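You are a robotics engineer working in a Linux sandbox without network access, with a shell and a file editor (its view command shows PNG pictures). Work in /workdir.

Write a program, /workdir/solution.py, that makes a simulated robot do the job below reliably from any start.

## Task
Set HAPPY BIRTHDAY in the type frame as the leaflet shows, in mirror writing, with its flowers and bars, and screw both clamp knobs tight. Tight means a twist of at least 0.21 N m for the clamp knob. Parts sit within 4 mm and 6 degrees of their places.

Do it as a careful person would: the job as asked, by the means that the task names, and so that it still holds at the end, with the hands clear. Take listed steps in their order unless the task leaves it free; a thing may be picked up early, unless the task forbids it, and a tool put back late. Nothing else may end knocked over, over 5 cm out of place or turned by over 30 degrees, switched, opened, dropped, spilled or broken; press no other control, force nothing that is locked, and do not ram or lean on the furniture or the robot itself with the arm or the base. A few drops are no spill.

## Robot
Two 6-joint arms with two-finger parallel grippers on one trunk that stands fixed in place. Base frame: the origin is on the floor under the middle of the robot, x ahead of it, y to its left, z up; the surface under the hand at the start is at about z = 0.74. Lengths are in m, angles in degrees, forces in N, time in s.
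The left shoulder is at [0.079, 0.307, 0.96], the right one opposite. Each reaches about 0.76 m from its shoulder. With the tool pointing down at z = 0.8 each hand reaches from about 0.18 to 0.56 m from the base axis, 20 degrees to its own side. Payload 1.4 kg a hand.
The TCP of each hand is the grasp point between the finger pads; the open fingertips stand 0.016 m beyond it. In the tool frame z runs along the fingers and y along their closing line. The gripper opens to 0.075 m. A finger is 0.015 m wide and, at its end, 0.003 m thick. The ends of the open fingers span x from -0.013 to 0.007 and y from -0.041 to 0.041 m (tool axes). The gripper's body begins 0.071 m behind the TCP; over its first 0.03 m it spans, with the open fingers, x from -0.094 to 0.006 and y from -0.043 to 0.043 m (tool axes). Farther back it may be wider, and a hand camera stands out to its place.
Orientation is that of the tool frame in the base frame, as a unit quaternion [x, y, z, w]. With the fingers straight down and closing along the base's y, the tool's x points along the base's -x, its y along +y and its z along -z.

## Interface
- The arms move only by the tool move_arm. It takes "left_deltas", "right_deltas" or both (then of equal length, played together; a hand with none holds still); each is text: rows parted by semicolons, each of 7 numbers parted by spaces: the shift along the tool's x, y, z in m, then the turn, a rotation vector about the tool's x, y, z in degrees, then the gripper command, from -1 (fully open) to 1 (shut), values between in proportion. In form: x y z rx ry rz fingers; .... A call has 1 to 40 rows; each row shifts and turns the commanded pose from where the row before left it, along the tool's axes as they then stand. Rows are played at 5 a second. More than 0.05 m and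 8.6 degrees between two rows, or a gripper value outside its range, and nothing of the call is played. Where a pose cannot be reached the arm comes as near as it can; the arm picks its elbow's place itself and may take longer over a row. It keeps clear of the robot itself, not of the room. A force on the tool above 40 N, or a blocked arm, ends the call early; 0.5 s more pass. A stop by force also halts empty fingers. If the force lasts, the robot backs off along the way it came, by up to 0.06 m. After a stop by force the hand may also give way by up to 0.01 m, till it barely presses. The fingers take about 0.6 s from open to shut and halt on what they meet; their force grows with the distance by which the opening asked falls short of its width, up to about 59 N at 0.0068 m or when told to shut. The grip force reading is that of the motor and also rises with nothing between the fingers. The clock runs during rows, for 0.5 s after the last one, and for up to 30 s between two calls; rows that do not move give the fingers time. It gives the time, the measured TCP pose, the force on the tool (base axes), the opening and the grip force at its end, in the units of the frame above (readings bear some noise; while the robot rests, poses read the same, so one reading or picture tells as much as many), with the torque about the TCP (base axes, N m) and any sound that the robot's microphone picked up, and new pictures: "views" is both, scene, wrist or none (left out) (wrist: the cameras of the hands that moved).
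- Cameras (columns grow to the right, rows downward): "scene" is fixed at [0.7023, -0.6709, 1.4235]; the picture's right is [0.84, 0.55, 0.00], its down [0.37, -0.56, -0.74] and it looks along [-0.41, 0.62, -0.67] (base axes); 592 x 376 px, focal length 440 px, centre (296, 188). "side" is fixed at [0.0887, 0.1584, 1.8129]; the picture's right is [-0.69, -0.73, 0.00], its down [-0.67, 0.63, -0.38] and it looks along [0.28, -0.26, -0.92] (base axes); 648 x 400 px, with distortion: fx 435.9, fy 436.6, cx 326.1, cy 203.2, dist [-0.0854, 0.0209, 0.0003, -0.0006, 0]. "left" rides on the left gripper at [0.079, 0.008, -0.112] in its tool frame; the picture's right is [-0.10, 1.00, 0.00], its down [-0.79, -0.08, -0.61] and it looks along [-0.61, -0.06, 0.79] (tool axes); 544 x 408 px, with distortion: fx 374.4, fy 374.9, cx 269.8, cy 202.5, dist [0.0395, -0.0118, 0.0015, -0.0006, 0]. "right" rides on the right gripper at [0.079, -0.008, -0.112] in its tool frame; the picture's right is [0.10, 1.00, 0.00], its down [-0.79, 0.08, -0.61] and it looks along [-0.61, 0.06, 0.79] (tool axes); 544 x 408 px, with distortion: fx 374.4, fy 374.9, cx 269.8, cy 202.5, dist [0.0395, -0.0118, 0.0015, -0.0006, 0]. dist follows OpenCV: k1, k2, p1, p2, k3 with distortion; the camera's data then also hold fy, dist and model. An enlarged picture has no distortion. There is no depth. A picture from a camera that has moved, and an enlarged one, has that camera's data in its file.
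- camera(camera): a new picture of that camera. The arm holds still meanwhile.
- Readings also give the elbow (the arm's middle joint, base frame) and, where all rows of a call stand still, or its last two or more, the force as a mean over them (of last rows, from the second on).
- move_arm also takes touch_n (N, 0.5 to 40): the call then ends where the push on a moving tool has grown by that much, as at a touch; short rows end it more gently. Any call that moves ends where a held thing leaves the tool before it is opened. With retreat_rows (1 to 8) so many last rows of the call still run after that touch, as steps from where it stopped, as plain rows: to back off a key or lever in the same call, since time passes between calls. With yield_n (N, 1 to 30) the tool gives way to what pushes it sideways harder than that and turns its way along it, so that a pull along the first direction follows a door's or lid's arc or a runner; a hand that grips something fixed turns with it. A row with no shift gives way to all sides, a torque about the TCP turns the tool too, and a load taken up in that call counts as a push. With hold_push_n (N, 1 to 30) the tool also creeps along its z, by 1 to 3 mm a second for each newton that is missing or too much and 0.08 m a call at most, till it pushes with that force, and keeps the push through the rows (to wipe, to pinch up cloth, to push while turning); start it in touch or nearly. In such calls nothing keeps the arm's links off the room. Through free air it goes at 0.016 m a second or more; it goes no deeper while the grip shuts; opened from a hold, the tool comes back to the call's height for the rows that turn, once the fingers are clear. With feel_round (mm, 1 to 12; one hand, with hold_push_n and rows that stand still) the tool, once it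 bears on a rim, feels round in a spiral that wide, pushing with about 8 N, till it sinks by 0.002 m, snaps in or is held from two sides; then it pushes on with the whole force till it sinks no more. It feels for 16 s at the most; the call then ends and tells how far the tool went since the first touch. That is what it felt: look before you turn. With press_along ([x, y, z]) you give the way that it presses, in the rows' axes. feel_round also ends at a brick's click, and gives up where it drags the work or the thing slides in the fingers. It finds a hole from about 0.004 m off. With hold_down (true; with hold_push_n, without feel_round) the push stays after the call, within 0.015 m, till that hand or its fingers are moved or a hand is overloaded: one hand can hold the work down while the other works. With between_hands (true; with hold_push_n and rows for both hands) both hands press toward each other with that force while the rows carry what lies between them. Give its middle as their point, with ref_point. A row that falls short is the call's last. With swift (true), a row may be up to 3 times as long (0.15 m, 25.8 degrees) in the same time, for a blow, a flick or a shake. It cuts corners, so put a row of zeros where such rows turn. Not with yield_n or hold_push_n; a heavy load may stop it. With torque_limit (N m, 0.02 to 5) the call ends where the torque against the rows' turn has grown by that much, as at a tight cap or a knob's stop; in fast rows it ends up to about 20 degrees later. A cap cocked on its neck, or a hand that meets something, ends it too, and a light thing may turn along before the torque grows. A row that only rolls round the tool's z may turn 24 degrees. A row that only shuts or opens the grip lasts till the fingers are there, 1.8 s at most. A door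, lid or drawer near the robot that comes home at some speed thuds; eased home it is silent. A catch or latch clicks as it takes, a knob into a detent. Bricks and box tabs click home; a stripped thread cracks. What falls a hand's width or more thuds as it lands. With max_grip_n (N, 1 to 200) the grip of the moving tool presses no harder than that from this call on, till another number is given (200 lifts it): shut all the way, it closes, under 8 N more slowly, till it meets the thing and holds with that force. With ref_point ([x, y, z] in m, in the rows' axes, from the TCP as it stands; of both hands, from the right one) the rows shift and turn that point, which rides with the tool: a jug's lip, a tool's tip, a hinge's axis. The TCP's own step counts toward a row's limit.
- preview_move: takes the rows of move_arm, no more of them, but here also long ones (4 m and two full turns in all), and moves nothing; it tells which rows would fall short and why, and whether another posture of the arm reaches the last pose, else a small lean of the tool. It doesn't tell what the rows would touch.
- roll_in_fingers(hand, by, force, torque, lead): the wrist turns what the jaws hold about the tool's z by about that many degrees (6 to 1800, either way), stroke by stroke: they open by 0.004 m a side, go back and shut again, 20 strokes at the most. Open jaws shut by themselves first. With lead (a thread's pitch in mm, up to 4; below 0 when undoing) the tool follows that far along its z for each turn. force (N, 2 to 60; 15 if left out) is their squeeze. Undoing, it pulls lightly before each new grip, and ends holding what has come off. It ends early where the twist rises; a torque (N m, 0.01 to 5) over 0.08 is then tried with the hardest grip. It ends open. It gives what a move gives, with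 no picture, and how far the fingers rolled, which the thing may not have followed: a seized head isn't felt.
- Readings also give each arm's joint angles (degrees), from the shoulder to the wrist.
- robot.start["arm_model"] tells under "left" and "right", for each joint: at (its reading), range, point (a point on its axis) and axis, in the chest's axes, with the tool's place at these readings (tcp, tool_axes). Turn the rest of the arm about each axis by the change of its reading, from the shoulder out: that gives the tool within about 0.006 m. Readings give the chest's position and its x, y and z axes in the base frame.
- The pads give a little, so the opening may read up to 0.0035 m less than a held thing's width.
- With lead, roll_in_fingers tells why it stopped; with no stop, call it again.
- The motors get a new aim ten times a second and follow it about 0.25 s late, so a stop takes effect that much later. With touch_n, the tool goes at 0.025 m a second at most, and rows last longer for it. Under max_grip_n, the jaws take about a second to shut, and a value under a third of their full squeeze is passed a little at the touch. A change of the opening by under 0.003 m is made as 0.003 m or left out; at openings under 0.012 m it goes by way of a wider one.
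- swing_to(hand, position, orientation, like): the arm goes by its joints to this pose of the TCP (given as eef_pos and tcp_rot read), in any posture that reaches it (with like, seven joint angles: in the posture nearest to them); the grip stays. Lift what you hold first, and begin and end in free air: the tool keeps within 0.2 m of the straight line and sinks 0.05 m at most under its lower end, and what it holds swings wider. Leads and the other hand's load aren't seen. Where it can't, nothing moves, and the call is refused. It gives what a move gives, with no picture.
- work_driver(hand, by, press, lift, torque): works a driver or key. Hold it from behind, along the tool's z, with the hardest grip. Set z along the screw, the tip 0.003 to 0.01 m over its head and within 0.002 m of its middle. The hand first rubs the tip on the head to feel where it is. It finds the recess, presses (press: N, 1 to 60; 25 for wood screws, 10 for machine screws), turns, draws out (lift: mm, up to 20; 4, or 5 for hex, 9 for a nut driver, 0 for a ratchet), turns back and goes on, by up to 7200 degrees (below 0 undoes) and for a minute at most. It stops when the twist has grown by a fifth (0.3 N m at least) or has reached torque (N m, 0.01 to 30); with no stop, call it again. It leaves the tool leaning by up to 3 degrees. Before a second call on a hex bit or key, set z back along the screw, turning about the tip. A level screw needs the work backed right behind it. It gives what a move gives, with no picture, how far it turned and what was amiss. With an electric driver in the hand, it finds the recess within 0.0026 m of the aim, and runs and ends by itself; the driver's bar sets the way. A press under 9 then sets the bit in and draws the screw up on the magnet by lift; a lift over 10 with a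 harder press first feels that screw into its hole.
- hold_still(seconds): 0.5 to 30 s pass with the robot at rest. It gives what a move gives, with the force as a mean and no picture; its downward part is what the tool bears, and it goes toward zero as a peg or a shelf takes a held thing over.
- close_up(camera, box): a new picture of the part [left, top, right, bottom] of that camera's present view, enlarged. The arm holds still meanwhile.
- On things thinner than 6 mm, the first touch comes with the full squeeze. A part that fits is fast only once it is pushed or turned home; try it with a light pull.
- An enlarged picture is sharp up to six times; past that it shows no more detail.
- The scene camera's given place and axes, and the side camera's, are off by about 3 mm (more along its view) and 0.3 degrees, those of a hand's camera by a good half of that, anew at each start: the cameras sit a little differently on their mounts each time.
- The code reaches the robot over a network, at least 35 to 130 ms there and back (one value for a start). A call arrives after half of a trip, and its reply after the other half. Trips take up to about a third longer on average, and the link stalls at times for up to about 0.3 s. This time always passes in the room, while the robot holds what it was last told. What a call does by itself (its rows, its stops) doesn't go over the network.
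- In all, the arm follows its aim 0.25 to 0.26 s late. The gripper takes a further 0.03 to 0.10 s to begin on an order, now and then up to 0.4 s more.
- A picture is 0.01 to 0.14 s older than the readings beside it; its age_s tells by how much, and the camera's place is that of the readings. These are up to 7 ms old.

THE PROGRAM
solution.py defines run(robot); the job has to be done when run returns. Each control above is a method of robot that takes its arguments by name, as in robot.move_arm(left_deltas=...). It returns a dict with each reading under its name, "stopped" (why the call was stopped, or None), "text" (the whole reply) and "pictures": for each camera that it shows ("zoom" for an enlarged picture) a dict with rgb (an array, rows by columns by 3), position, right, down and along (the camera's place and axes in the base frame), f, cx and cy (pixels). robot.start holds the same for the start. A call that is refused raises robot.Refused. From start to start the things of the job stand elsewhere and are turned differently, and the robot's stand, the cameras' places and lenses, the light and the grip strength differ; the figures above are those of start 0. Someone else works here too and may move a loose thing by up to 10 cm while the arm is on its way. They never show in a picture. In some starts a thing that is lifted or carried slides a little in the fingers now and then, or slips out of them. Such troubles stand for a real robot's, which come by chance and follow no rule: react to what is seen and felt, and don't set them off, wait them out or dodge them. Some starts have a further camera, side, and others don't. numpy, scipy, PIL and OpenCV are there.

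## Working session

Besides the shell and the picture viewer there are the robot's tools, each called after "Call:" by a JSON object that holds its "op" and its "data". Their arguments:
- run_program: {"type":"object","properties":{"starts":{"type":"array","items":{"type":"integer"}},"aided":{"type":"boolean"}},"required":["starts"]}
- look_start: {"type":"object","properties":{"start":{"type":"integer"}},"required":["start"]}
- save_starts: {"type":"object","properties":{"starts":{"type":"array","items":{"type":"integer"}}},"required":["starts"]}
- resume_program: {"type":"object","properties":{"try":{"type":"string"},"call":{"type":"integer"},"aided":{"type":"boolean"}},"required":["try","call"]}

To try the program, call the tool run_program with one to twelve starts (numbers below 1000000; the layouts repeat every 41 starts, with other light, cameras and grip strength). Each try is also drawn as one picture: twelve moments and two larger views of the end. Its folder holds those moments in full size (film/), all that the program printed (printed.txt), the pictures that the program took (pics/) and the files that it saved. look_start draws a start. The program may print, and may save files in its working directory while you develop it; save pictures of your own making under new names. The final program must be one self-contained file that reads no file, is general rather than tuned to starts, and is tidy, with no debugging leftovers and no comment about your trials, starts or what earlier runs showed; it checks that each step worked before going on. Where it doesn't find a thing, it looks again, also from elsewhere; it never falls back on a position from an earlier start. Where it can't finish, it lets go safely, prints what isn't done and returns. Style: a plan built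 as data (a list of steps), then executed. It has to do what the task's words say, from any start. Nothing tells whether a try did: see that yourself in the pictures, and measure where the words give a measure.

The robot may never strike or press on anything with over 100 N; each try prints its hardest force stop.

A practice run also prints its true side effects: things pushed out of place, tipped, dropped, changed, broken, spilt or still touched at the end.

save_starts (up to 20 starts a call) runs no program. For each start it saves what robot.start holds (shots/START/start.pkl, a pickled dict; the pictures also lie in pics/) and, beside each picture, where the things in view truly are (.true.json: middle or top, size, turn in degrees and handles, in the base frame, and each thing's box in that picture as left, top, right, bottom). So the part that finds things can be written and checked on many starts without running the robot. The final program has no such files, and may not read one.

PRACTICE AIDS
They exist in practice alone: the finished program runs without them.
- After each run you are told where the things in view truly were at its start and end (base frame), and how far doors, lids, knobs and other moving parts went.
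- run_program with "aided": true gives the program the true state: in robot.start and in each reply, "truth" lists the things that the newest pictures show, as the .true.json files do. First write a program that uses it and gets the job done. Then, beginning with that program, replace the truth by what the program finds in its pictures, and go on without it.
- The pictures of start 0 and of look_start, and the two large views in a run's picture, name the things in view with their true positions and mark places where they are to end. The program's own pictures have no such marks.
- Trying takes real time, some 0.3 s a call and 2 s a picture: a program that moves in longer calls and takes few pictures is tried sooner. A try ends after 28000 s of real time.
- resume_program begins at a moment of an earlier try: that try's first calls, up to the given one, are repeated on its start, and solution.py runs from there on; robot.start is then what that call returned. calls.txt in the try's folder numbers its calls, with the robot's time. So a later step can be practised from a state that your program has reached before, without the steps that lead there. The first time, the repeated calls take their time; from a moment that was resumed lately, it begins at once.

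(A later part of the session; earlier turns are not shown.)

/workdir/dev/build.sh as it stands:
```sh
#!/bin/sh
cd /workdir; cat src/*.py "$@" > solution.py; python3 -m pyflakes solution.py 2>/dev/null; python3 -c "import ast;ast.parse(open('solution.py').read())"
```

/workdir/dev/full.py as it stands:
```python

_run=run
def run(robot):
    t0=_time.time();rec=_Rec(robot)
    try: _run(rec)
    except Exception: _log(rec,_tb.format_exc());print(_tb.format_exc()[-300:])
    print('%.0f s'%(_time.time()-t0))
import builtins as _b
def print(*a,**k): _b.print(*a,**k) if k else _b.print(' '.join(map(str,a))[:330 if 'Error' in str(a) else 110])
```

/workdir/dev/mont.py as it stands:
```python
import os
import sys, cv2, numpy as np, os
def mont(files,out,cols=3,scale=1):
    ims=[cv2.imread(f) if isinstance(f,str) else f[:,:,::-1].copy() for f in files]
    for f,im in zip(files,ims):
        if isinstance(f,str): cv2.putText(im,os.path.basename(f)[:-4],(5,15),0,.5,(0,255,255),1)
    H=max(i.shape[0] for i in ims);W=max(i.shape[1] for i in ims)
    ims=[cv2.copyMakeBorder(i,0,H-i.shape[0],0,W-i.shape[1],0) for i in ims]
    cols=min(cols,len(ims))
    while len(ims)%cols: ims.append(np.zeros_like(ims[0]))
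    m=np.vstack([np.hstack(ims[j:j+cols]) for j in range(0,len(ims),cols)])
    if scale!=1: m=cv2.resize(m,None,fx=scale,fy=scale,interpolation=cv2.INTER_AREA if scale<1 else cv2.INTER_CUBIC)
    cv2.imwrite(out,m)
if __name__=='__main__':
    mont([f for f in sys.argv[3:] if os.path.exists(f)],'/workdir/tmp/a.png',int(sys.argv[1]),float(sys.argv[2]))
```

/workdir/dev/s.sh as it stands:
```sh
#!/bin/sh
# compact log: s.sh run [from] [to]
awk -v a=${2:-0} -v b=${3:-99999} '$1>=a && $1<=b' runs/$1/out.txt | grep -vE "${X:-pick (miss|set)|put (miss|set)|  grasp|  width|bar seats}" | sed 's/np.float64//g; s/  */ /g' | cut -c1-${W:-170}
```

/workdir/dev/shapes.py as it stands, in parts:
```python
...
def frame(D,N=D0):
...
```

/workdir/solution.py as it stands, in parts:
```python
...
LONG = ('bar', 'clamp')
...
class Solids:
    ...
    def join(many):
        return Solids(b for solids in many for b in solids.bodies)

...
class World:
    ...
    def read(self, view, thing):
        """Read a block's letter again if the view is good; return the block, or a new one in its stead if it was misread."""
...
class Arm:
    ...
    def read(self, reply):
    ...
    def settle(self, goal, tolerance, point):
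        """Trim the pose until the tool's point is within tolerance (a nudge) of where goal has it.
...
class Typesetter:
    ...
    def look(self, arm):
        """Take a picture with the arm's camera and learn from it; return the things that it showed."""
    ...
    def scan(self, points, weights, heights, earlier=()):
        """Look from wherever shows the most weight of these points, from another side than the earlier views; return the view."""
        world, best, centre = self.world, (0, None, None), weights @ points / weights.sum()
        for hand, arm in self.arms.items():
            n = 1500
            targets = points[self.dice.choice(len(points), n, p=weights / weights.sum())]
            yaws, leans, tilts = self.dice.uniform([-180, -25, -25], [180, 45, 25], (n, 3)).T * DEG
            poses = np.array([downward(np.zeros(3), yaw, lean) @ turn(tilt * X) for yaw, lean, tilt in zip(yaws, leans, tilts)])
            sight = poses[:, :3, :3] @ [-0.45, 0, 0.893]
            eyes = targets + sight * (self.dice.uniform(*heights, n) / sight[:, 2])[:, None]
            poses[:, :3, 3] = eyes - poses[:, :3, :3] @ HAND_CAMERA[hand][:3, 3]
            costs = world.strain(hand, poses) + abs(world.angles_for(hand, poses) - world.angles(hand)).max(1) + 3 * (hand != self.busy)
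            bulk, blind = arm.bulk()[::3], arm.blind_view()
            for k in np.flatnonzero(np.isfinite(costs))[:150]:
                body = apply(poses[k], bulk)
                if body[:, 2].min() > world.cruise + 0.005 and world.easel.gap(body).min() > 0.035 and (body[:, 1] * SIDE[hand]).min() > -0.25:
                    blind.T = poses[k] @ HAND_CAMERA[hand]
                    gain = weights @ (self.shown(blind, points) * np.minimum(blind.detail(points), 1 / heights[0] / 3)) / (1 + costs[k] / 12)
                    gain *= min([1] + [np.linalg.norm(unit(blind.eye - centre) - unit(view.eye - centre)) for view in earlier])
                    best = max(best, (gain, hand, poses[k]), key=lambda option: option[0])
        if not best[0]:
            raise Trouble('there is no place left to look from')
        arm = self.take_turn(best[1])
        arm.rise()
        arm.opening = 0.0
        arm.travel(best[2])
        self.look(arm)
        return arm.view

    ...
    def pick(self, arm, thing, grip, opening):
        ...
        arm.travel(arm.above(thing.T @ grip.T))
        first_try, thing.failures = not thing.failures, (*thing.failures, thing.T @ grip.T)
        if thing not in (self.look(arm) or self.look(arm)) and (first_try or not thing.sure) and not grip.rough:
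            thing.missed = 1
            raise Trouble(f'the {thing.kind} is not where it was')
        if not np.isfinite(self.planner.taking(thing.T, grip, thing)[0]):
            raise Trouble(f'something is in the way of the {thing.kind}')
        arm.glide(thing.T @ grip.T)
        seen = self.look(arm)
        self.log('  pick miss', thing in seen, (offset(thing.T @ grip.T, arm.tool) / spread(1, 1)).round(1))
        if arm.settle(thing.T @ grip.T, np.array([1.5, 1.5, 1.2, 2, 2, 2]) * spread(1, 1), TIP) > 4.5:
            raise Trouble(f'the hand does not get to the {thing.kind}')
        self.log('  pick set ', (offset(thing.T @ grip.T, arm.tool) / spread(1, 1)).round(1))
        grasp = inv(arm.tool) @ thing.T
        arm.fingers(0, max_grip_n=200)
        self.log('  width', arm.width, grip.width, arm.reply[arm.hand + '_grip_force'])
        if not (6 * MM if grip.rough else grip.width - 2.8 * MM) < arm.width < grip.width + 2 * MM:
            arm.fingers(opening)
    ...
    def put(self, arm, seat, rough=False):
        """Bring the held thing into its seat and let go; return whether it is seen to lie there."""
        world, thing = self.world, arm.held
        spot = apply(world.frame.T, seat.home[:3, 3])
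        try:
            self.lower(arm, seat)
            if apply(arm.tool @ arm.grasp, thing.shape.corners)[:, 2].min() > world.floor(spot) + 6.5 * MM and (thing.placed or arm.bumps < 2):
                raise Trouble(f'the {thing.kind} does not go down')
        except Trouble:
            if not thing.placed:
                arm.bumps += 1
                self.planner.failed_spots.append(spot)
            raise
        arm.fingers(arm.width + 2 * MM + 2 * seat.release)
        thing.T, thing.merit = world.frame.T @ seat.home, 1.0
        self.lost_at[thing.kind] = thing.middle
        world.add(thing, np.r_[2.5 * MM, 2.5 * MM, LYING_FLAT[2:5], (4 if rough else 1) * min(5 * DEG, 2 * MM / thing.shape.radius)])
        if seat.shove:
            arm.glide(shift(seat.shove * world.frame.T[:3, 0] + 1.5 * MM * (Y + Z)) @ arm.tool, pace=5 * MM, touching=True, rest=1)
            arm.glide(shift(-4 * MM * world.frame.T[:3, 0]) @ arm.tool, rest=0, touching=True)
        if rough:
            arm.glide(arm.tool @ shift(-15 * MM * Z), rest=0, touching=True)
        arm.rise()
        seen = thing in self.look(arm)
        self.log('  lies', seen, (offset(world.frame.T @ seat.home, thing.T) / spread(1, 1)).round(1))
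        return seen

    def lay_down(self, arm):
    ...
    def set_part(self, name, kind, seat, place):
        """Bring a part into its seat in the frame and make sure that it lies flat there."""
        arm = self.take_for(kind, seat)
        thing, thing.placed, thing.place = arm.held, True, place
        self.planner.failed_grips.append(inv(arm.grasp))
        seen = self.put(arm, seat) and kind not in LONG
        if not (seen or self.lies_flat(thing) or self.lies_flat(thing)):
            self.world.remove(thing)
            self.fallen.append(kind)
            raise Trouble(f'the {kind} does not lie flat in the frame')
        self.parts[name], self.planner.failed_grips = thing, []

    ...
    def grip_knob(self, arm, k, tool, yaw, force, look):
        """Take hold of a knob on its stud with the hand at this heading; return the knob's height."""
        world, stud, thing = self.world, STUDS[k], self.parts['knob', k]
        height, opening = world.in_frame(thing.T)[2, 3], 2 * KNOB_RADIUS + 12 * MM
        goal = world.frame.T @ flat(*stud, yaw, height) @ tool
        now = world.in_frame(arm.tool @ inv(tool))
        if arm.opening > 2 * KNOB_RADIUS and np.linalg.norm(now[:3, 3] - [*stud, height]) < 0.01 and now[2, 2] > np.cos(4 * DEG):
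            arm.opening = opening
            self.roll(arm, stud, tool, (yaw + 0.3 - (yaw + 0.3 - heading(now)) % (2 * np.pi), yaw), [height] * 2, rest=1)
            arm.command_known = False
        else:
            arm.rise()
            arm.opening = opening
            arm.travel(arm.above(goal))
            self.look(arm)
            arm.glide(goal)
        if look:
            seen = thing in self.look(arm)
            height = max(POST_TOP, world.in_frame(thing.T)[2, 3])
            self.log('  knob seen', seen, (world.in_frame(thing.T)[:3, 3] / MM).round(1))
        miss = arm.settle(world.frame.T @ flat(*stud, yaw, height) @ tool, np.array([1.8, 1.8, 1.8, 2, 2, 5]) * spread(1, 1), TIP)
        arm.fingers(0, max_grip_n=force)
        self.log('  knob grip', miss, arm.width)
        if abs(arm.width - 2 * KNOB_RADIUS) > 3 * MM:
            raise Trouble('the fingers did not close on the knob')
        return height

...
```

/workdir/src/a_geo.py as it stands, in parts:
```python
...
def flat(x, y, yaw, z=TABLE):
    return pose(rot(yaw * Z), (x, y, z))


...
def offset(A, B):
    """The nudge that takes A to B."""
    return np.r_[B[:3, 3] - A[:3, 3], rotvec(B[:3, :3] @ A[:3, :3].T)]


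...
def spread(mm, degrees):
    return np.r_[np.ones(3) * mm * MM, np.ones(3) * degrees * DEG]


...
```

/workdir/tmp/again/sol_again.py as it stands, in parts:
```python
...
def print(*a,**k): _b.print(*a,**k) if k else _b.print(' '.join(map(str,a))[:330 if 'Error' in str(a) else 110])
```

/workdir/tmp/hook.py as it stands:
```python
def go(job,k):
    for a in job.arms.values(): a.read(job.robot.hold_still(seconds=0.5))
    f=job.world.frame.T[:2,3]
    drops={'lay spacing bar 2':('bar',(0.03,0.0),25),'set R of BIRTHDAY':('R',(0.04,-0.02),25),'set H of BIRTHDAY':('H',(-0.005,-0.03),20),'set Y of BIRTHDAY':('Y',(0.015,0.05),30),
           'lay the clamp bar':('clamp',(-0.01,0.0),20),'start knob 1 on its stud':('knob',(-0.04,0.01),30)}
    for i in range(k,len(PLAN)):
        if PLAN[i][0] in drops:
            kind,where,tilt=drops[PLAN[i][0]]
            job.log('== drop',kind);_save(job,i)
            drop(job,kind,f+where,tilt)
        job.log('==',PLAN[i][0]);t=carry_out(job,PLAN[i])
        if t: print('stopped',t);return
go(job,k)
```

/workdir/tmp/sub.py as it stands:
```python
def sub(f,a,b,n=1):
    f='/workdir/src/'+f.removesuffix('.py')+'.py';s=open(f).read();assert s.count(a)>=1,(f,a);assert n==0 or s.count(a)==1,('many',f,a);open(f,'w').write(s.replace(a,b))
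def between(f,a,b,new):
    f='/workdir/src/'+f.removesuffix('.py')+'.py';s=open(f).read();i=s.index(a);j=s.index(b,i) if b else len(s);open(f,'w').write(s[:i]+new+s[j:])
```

```bash
cd /workdir; X="zzz" W=150 sh dev/s.sh 043_start47 296 312 | cut -c1-110;  X="pick|width|zzz" W=150 sh dev/s.sh 043_start47 820 916; ls runs/043_start47/o08[34]*.jpg
```

```text
 296 531 locate bar [0.3 0.04 0.749] 0.75 [0.85 0.93 0.83 0.58 0.84 0.82 0.84]
 296 531 located bar True [0.301 0.099 0.747] [-0. 0. -1.] -89 ([((1.32), True, [0.0, 0.0, 1.0]), ((1.32), Tru
 297 531 scan {'bar': 1} 47
 299 544 scan {'bar': 1} 47
 301 548 scan {'bar': 1} 47
 303 551 scan {'bar': 1} 49
 305 554 LOST
 305 554 == lay spacing bar 2
 305 554 bar seats [(2.5854040373523453), (3.0064), (6.0064), (9.0064), (12.0064), (15.0064)]
 306 554 scan {'bar': 1} 47
 310 560 move bar right cost 2.7 direct [0.3 0.099] [-1.794 0. 22.931] [ 0.174 0. -0.985] 0.036000000000000004
 820 1545 FOUND
 820 1545 == lay the clamp bar
 820 1545 move clamp right cost 0.1 direct [ 0.4 -0.224] [ 0. 4.533 35.177] [-0. -0.342 -0.94 ] 0.0417
 829 1556 grasp [(array([-0.8, 0.1, 0.2, -0.1, -0.5, 0. ]), 0.91), (array([-0.8, 0.1, 0.3, -0.1, -0.6, -0. ]), 0.91)]
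 831 1559 grasp [(array([-0.9, 0.1, 0.3, -0.1, -1.4, 0.1]), 0.94), (array([-0.5, 0.1, 0. , -0.1, 1.5, 0.2]), 0.94)]
 833 1561 grasp [(array([-0.9, 0. , 0.3, -0.1, -1.6, 0.1]), 0.95), (array([-0.5, 0.1, 0. , -0. , 1.3, 0.2]), 0.91)]
 833 1561 put miss [ 2. 2.3 1.1 0.5 -0.2 -0.1]
 834 1563 put set [ 0.8 0.8 0.4 0.2 0.1 -0.2]
 836 1565 grasp [(array([-0.9, 0.1, 0.3, -0.1, -1.6, 0.1]), 0.95), (array([-1. , -0. , 0.4, -0.2, -2. , 0. ]), 0.94)]
 836 1565 put miss [ 0.2 -0.1 5.7 -0. 0.1 0. ]
 843 1573 put set [ 1.7 1.4 5.2 0. -0. -0.1]
 844 1578 put down [ 0.5 8.2 23.4 1.7 -0.5 0.1]
 844 1578 TROUBLE lay the clamp bar the clamp does not go down 
 848 1582 lay down clamp 1.0 [ 0.375 -0.225] [0. 0. 1.] [0. 0. 1.]
 850 1585 grasp [(array([-0.7, 0.1, 0.2, -0.1, -0.6, 0.1]), 0.92), (array([-0.8, 0.1, 0.3, -0.1, -0.7, 0. ]), 0.93)]
 852 1588 grasp [(array([-0.7, 0.1, 0.2, -0.1, -0.5, 0.1]), 0.9), (array([-0.8, 0.1, 0.3, -0.1, -0.6, 0. ]), 0.92)]
 852 1588 put miss [-0.7 -0.3 -0.3 -0.1 0.3 -0.1]
 852 1588 put set [-0.7 -0.3 -0.3 -0.1 0.3 -0.1]
 853 1590 put down [-0.2 0.3 0.7 0.1 0. -0. ]
 857 1594 lies True [-0.7 -0.2 -0.1 -0. -0. -0.2]
 857 1594 move clamp right cost 1.5 direct [ 0.374 -0.225] [ 0. 9.519 32.699] [-0. -0.643 -0.766] 0.0417
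 865 1604 grasp [(array([ 1.5, 0.9, 0.4, -0.5, -0. , 0.5]), 0.95), (array([ 1.5, 0.8, 0.4, -0.6, -0.1, 0.4]), 0.95)]
 867 1607 grasp [(array([ 1.5, 0.8, 0.4, -0.5, 0.9, 0.6]), 0.93), (array([ 1.3, 0.7, 0.7, -0.7, -0.1, 0.3]), 0.88)]
 869 1609 grasp [(array([ 1.5, 0.8, 0.4, -0.5, 0.8, 0.6]), 0.91), (array([ 1.2, 0.6, 0.9, -0.7, -0.7, 0.3]), 0.9)]
 869 1609 put miss [ 0.2 -0.1 1.2 0.3 0.1 0. ]
 869 1609 put set [ 0.2 -0.1 1.2 0.3 0.1 0. ]
 871 1611 grasp [(array([ 1.4, 0.8, 0.4, -0.5, 0.8, 0.6]), 0.84), (array([ 0.9, 0.6, 1.2, -0.7, -1.6, 0.4]), 0.9)]
 871 1611 put miss [ 2.9 0.7 5.7 0.1 -0.9 -0.3]
 878 1620 put set [ 3.5 1.3 4.8 0.2 -1. -0.4]
 879 1624 put down [ 1.6 9.6 22.6 0.6 -2.2 0.3]
 879 1624 TROUBLE lay the clamp bar the clamp does not go down 
 883 1629 lay down clamp 0.9 [0.3 0.175] [ 0. -0. 1.] [ 0. -0. 1.]
 885 1634 grasp [(array([ 1.4, -0.2, 0.3, -0. , 0.3, 0.1]), 0.94), (array([ 1.5, -0.2, 0.3, -0. , 0.3, 0.1]), 0.94)]
 887 1637 grasp [(array([ 1.3, -0.2, 0.4, -0. , 0.2, 0.1]), 0.91), (array([ 1.3, -0.2, 0.5, -0. , 0.3, 0.2]), 0.9)]
 887 1637 put miss [-2.2 -1.8 -3. -0.4 0.4 0.1]
 891 1642 put set [ 0.3 0. 1.3 -0. -0.3 -0.1]
 892 1644 put down [ 0.6 0.4 0.8 0.2 -0.3 -0.1]
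 896 1648 lies True [-0.4 1.4 -0. 0. 0. -0.2]
 896 1648 move clamp left cost 4.9 direct [0.3 0.176] [ 0. 1.794 35.731] [-0. -0.174 -0.985] 0.0417
 904 1665 grasp [(array([-0.9, 0. , 0.5, -0. , -1.2, 0.1]), 0.93), (array([-1.2, 0.1, 0.8, -0. , -1.5, 0.1]), 0.93)]
 906 1668 grasp [(array([-0.9, -0.1, 0.4, -0. , -1.3, 0.1]), 0.94), (array([-1.1, -0.1, 0.6, -0. , -1.6, 0.1]), 0.94)]
 908 1671 grasp [(array([-0.9, -0.1, 0.4, -0.1, -1.2, 0.1]), 0.95), (array([-1. , -0.1, 0.5, -0. , -1.6, 0.1]), 0.91)]
 908 1671 put miss [-1.2 0.6 -0.5 0.1 0.1 0. ]
 908 1671 put set [-1.2 0.6 -0.5 0.1 0.1 0. ]
 910 1673 grasp [(array([-0.9, -0.1, 0.4, -0.1, -1.2, 0.1]), 0.94), (array([-1. , -0.1, 0.5, -0.1, -1.5, 0.1]), 0.94)]
 910 1673 put miss [-0.5 -0. -0.8 0. 0.1 0. ]
 910 1673 put set [-0.5 -0. -0.8 0. 0.1 0. ]
 911 1678 put down [-2.1 3.2 3.2 0.5 0.6 -0.1]
 914 1680 lies True [-1.2 -0.8 -0. -0. -0. -0.1]
 916 1687 inspected 0.00022730077047986193 [-0.9 -0.8 -0.1 -0. -0. -0.2]
 916 1687 == drop knob
 916 1687 move knob right cost 5.9 direct [ 0.498 -0.191] [-0. -1. 30.] [ 0. 0. -1.] 0.043
runs/043_start47/o0831.jpg
runs/043_start47/o0833.jpg
runs/043_start47/o0836.jpg
```

```bash
cd /workdir; python3 dev/mont.py 2 0.6 runs/043_start47/o0836.jpg runs/043_start47/o0871.jpg runs/043_start47/o0910.jpg runs/043_start47/o0301.jpg; for d in runs/04[01]_*; do awk '/== lay the clamp/{f=1} /== start knob 1/{f=0} f&&/put (miss|set|down)/{print}' $d/out.txt | tail -3 | sed 's/  */ /g' | cut -c10-48 | tr '\n' '|'; echo; done
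```

```text
put miss [ 0.1 -1.4 -0.2 -0.1 0.1 -0. ]|put set [ 0.1 -1.4 -0.2 -0.1 0.1 -0. ]|put down [-1.9 3.4 2.1 0.2 -0. 0.4]|
put miss [ 2.1 1.7 -0. 0. -0.2 -0. ]|put set [-0.8 -0.8 -1.2 -0.5 0.4 -0.2]|put down [-2. 4.4 3.4 1. 0.5 0.1]|
 put miss [ 1.5 0.5 1.9 0.3 -0.4 -0. ]| put set [-0.2 -0.4 0.9 0.1 0. -0.2]| put down [-1.7 3.6 2.8 0.6 0.1 0.3]|
put miss [ 0.7 -0.4 0.6 0.1 -2.3 0.2]|put set [ 0. 0.2 0.1 0.2 -2.1 0.3]|put down [-1.2 3.8 2.6 0.6 0.1 0. ]|
put miss [-0.4 -1.3 -1.1 -0.1 0.3 0.3]|put set [-0.4 -1.3 -1.1 -0.1 0.3 0.3]|put down [-1.6 3.4 3. 0.8 0.5 -0.1]|
 put miss [ 1.1 -0.4 0.6 -0. -0.2 -0.2]| put set [ 0.5 -0.5 0.2 -0. -0. -0.1]| put down [-2. 3.5 2.3 0.5 -0. 0.2]|
 put miss [-0.2 -0.9 -1.8 -0.2 -2.6 -0.| put set [-0.6 -0.2 -1. 0.4 -1.9 0.1]| put down [-2.1 3.5 2.5 0.7 0.2 0. ]|
put miss [ 1.9 1.8 1.6 0.3 -0.1 -0.1]|put set [-0.4 -0.4 -0.1 -0. 0.4 -0.4]|put down [-1.5 3.6 2.5 0.8 0.1 0.1]|
put miss [ 0.5 0.4 -0.7 0. 0. -0.3]|put set [ 0.5 0.4 -0.7 0. 0. -0.3]|put down [-1.6 3.4 2.7 0.6 0.2 0.1]|
put miss [-0.6 -1.4 1.4 0.3 0.3 -0.1]|put set [-0.6 -1.4 1.4 0.3 0.3 -0.1]|put down [-2.7 3.6 2.5 0.3 0.2 0.4]|
put miss [ 0.2 -0.4 1.1 -0.1 0. -0. ]|put set [ 0.2 -0.4 1.1 -0.1 0. -0. ]|put down [-1.8 3.7 3. 0.8 0.2 0.2]|
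put miss [-0.9 -0.2 -1. -0. -0.1 -0. ]|put set [-0.9 -0.2 -1. -0. -0.1 -0. ]|put down [-1.4 3.8 2.6 0.7 -0.1 0.2]|
put miss [ 0.2 -0.3 -1. -0.2 0.2 -0. ]|put set [ 0.2 -0.3 -1. -0.2 0.2 -0. ]|put down [-1.7 3.4 2.3 0.4 0.7 -0. ]|

put miss [ 0.7 -1. -0.5 -0. -2.1 -0. ]|put set [ 0.3 -0.9 -0.8 0.1 -2. -0.1]|put down [-1.8 3.6 2.5 0.5 0.3 0. ]|
put miss [-0.4 0.2 -0.8 -0. 0.2 0. ]|put set [-0.4 0.2 -0.8 -0. 0.2 0. ]|put down [-1.8 3.6 2.1 0.7 0.4 0.3]|
```

View /workdir/tmp/a.png

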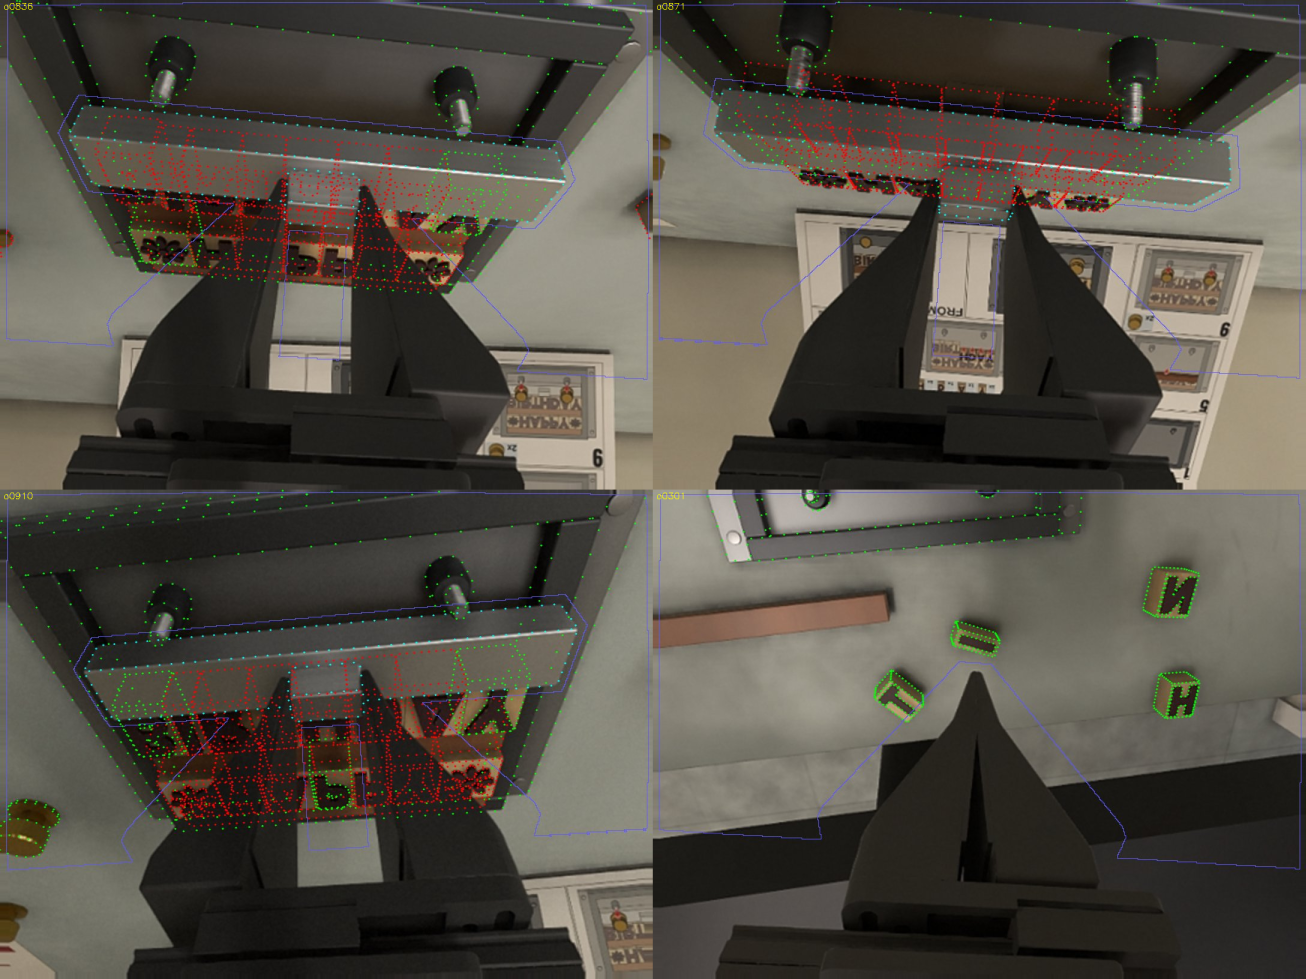

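```bash
cd /workdir/tmp; cat > e55.py <<'E'
from sub import *
sub('g_job','''        seen = self.look(arm)
        self.log('  pick miss', thing in seen,''','''        self.look(arm)
        self.log('  pick miss', thing in arm.view.things,''')
sub('g_job','''        seen = thing in self.look(arm)
        self.log('  lies', seen, (offset(world.frame.T @ seat.home, thing.T) / spread(1, 1)).round(1))
        return seen
''','''        return thing in self.look(arm)
''')
sub('g_job','''        seen = self.put(arm, seat) and kind not in LONG
''','''        seen = self.put(arm, seat) and kind not in LONG
        self.log('  lies', seen, (offset(self.world.frame.T @ seat.home, thing.T) / spread(1, 1)).round(1))
''')
sub('g_job','''            seen = thing in self.look(arm)
            height =''','''            self.look(arm)
            height =''')
sub('g_job',"self.log('  knob seen', seen,","self.log('  knob seen', thing in arm.view.things,")
sub('g_job','''        miss = arm.settle(world.frame.T @ flat(*stud, yaw, height)''','''        arm.settle(world.frame.T @ flat(*stud, yaw, height)''')
sub('g_job',"self.log('  knob grip', miss, arm.width)","self.log('  knob grip', arm.width)")
E
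python3 e55.py; cd ..; cat > dev/final.py <<'E'
"""write solution.py from src without the log statements"""
import ast,glob,subprocess
src=''.join(open(f).read() for f in sorted(glob.glob('/workdir/src/*.py')))
gone=set()
for n in ast.walk(ast.parse(src)):
    log=isinstance(n,ast.Expr) and isinstance(n.value,ast.Call) and ast.unparse(n.value.func) in('self.log','job.log','_log')
    if log or isinstance(n,ast.Assign) and ast.unparse(n.targets[0])=='find_pose.note': gone|=set(range(n.lineno,n.end_lineno+1))
out=''.join(l for k,l in enumerate(src.splitlines(True),1) if k not in gone)
ast.parse(out);open('/workdir/solution.py','w').write(out.rstrip()+'\n');print(len(gone),'lines taken out;',out.count('\n'),'left')
E
python3 dev/final.py; grep -nE "log\(|_tb|note\b|print\(" solution.py; python3 -m pyflakes solution.py; sed -n 1,184p src/a_geo.py
```

```text
36 lines taken out; 2608 left
618:    padded = np.pad(np.log(colour[..., 1] + 0.1), PATCH // 2 + slack, 'edge')
650:    shade = sharpened(np.log(colour[..., 1] + 0.1) + 2 * np.clip(tints(colour)[2], -0.02, 0.17))
669:    image = 2 * red if warm else np.dstack([np.log(light + 0.1), 2 * (red + yellow)])
753:        misfit = (((np.dstack([np.log(light + 0.05), red, yellow])[:, :, None] - COLOURS[:, :3]) / COLOURS[:, 3:]) ** 2).sum(-1)
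1242:        """Seek the things that may have been nudged, note those that are gone, seek the long ones anew, and forget what is not there."""
2153:            support = np.exp(np.nansum(np.log(signs + 0.03), 0) / np.maximum(count, 1)) * (1 - 0.3 ** count) * favour
2606:            print(f'Stopped: {trouble}. Not done: ' + '; '.join(text for text, _, _ in PLAN[k:]) + '.')
2608:    print('The type is set and both knobs are tight.')
"""Set HAPPY BIRTHDAY in the type frame as the leaflet shows and screw both clamp knobs tight.

The job is a list of steps (PLAN, at the end of the file). Every picture feeds one filter that
holds the places of the things and the errors of the arms; every move is aimed through it.
"""
import itertools
from collections import Counter
from contextlib import suppress
from dataclasses import dataclass

import cv2
import numpy as np
from scipy.spatial import ConvexHull, KDTree
from scipy.spatial.transform import Rotation

MM, DEG = 1e-3, np.pi / 180
X, Y, Z = np.eye(3)
TABLE = 0.74
WORK_AREA = np.array([[0.12, -0.65], [0.88, 0.70]])


# ---------------------------------------------------------------- poses

def unit(v):
    return v / np.maximum(np.linalg.norm(v, axis=-1, keepdims=True), 1e-15)


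def rot(v):
    return cv2.Rodrigues(np.array(v, float))[0]


def rotvec(R):
    return Rotation.from_matrix(R).as_rotvec()


def skew(v):
    return np.array([[0, -v[2], v[1]], [v[2], 0, -v[0]], [-v[1], v[0], 0]])


def pose(R, p=(0, 0, 0)):
    T = np.eye(4)
    T[:3, :3], T[:3, 3] = R, p
    return T


def shift(p):
    return pose(np.eye(3), p)


def turn(v, about=np.zeros(3)):
    R = rot(v)
    return pose(R, about - R @ about)


def flat(x, y, yaw, z=TABLE):
    return pose(rot(yaw * Z), (x, y, z))


def inv(T):
    return pose(T[:3, :3].T, -T[:3, :3].T @ T[:3, 3])


def apply(T, points):
    return points @ T[:3, :3].T + T[:3, 3]


def nudge(T, d):
    """T shifted by d[:3] and turned by d[3:] about its own origin, in base axes."""
    return pose(rot(d[3:]) @ T[:3, :3], T[:3, 3] + d[:3])


def offset(A, B):
    """The nudge that takes A to B."""
    return np.r_[B[:3, 3] - A[:3, 3], rotvec(B[:3, :3] @ A[:3, :3].T)]


def carry(d):
    """Matrix that takes a nudge over to a point d further on the same body."""
    A = np.eye(6)
    A[:3, 3:] = -skew(d)
    return A


def heading(T):
    return np.arctan2(T[1, 0] - T[0, 1], T[0, 0] + T[1, 1])


def spread(mm, degrees):
    return np.r_[np.ones(3) * mm * MM, np.ones(3) * degrees * DEG]


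def grid(*axes):
    return np.stack(np.meshgrid(*axes, indexing='ij'), -1).reshape(-1, len(axes))


# ---------------------------------------------------------------- kinematics

SIDE = {'left': 1, 'right': -1}
LOW = np.array([-148, -88, 2, -88, 2, -118]) * DEG
HIGH = np.array([173, 118, 175, 88, 178, 118]) * DEG
UPPER_ARM, FOREARM, BEND = 0.264, np.hypot(0.245, 0.06), np.arctan2(0.06, 0.245)


def shoulder(hand):
    return np.array([0.06, 0.3 * SIDE[hand], 0.96])


def remoteness(points):
    """How far these points lie from the nearer shoulder, seen from above."""
    return np.min([np.linalg.norm((points - shoulder(hand))[..., :2], axis=-1) for hand in SIDE], 0)


def chain(hand, q):
    """The tool's pose, and a point on each joint and its axis."""
    s = SIDE[hand]
    points = shoulder(hand) + [[0, 0, 0], [.02, 0, 0], [.02, 0, .264], [-.04, 0, .509], [-.04, 0, .583], [-.04, 0, .583]]
    axes = np.array([-s * Z, Y, Y, Y, -s * X, Y])
    tool = pose(np.array([X, s * Z, -s * Y]).T, points[5] + [0.044, -0.1663 * s, 0])
    M = np.eye(4)
    for j in range(6):
        step = turn(axes[j] * q[j], points[j])
        points[j], axes[j] = apply(M, points[j]), M[:3, :3] @ axes[j]
        M = M @ step
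    return M @ tool, points, axes


def fk(hand, q):
    """The tool's pose for joint angles, or a stack of poses for a stack of them."""
    s, (azimuth, lift, elbow, wrist, swivel, roll) = SIDE[hand], np.moveaxis(q, -1, 0)[..., None]
    out, pitch = np.cos(azimuth) * X - s * np.sin(azimuth) * Y, lift + elbow + wrist

    def ray(angle):
        return np.sin(angle) * out + np.cos(angle) * Z

    z, zero = np.sin(swivel) * ray(pitch) - s * np.cos(swivel) * np.cross(Z, out), ray(pitch + np.pi / 2)
    x = np.cos(roll) * zero - s * np.sin(roll) * np.cross(z, zero)
    p = shoulder(hand) + 0.02 * out + UPPER_ARM * ray(lift) + FOREARM * ray(lift + elbow - BEND) + 0.074 * ray(pitch) + 0.044 * x + 0.1663 * z
    T = np.zeros(z.shape[:-1] + (4, 4))
    T[..., :3, :], T[..., 3, 3] = np.stack([x, np.cross(z, x), z, p], -1), 1
    return T


def jacobian(hand, q):
    T, points, axes = chain(hand, q)
    return np.vstack([np.cross(axes, T[:3, 3] - points).T, axes.T])


def ik(hand, T):
    """Joint angles for a pose or a stack of poses; out of reach, the elbow comes out nearly straight."""
    s, x, z = SIDE[hand], T[..., :3, 0], T[..., :3, 2]
    wrist = T[..., :3, 3] - 0.044 * x - 0.1663 * z - shoulder(hand)
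    azimuth = np.arctan2(wrist[..., 1], wrist[..., 0])
    out = np.stack([np.cos(azimuth), np.sin(azimuth), 0 * azimuth], -1)
    pitch = np.arctan2((z * out).sum(-1), z[..., 2]) % (2 * np.pi)
    swivel = np.arccos(np.clip(-s * np.cross(out, z)[..., 2], -1, 1))
    r = (wrist * out).sum(-1) - 0.02 - 0.074 * np.sin(pitch)
    h = wrist[..., 2] - 0.074 * np.cos(pitch)
    elbow = np.arccos(np.clip((r * r + h * h - UPPER_ARM ** 2 - FOREARM ** 2) / (2 * UPPER_ARM * FOREARM), -1, np.cos(8 * DEG)))
    lift = np.arctan2(r, h) - np.arctan2(FOREARM * np.sin(elbow), UPPER_ARM + FOREARM * np.cos(elbow))
    zero = np.cos(pitch)[..., None] * out - np.sin(pitch)[..., None] * Z
    roll = -s * np.arctan2((np.cross(zero, x) * z).sum(-1), (zero * x).sum(-1))
    return np.stack([-s * azimuth, lift, elbow + BEND, pitch - lift - elbow - BEND, swivel, roll], -1)


def strain(q):
    """A cost that grows toward the joint limits and a straight elbow; infinite past them."""
    limit = np.minimum(q - LOW, HIGH - q).min(-1) / DEG
    elbow = (q[..., 2] - BEND) / DEG
    cost = (np.maximum(0, 14 - limit) / 7) ** 2 + (np.maximum(0, 65 - elbow) / 20) ** 2 + (np.maximum(0, 24 - elbow) / 4) ** 2
    return np.where((limit > 5) & (elbow > 16), cost, np.inf)


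def weight_torques(hand, q, load):
    T, points, axes = chain(hand, q)
    centres = np.vstack([(points[1:4] + points[2:5]) / 2, apply(T, np.array([[-.044, 0, -.13], [-.03, 0, -.085], [0, 0, .02]]))])
    weights = np.array([11.8, 9.8, 4.4, 3.4, 5.9, load])
    return np.array([np.cross(Z, weights[max(j - 1, 0):] @ (centres[max(j - 1, 0):] - points[j])) @ axes[j] for j in range(6)])


def downward(p, yaw=0.0, lean=0.0):
    """A tool pose with the fingers down, turned by yaw, its tips swung away from its camera by lean."""
    return pose(rot(yaw * Z) @ rot(-lean * Y) @ np.diag([-1.0, 1, -1]), p)
python3.13: No module named pyflakes
```

```bash
cd /workdir; sh dev/build.sh dev/rec.py dev/ckpt.py dev/full.py; python3 -c "import solution"
```

```text
(no output)
```

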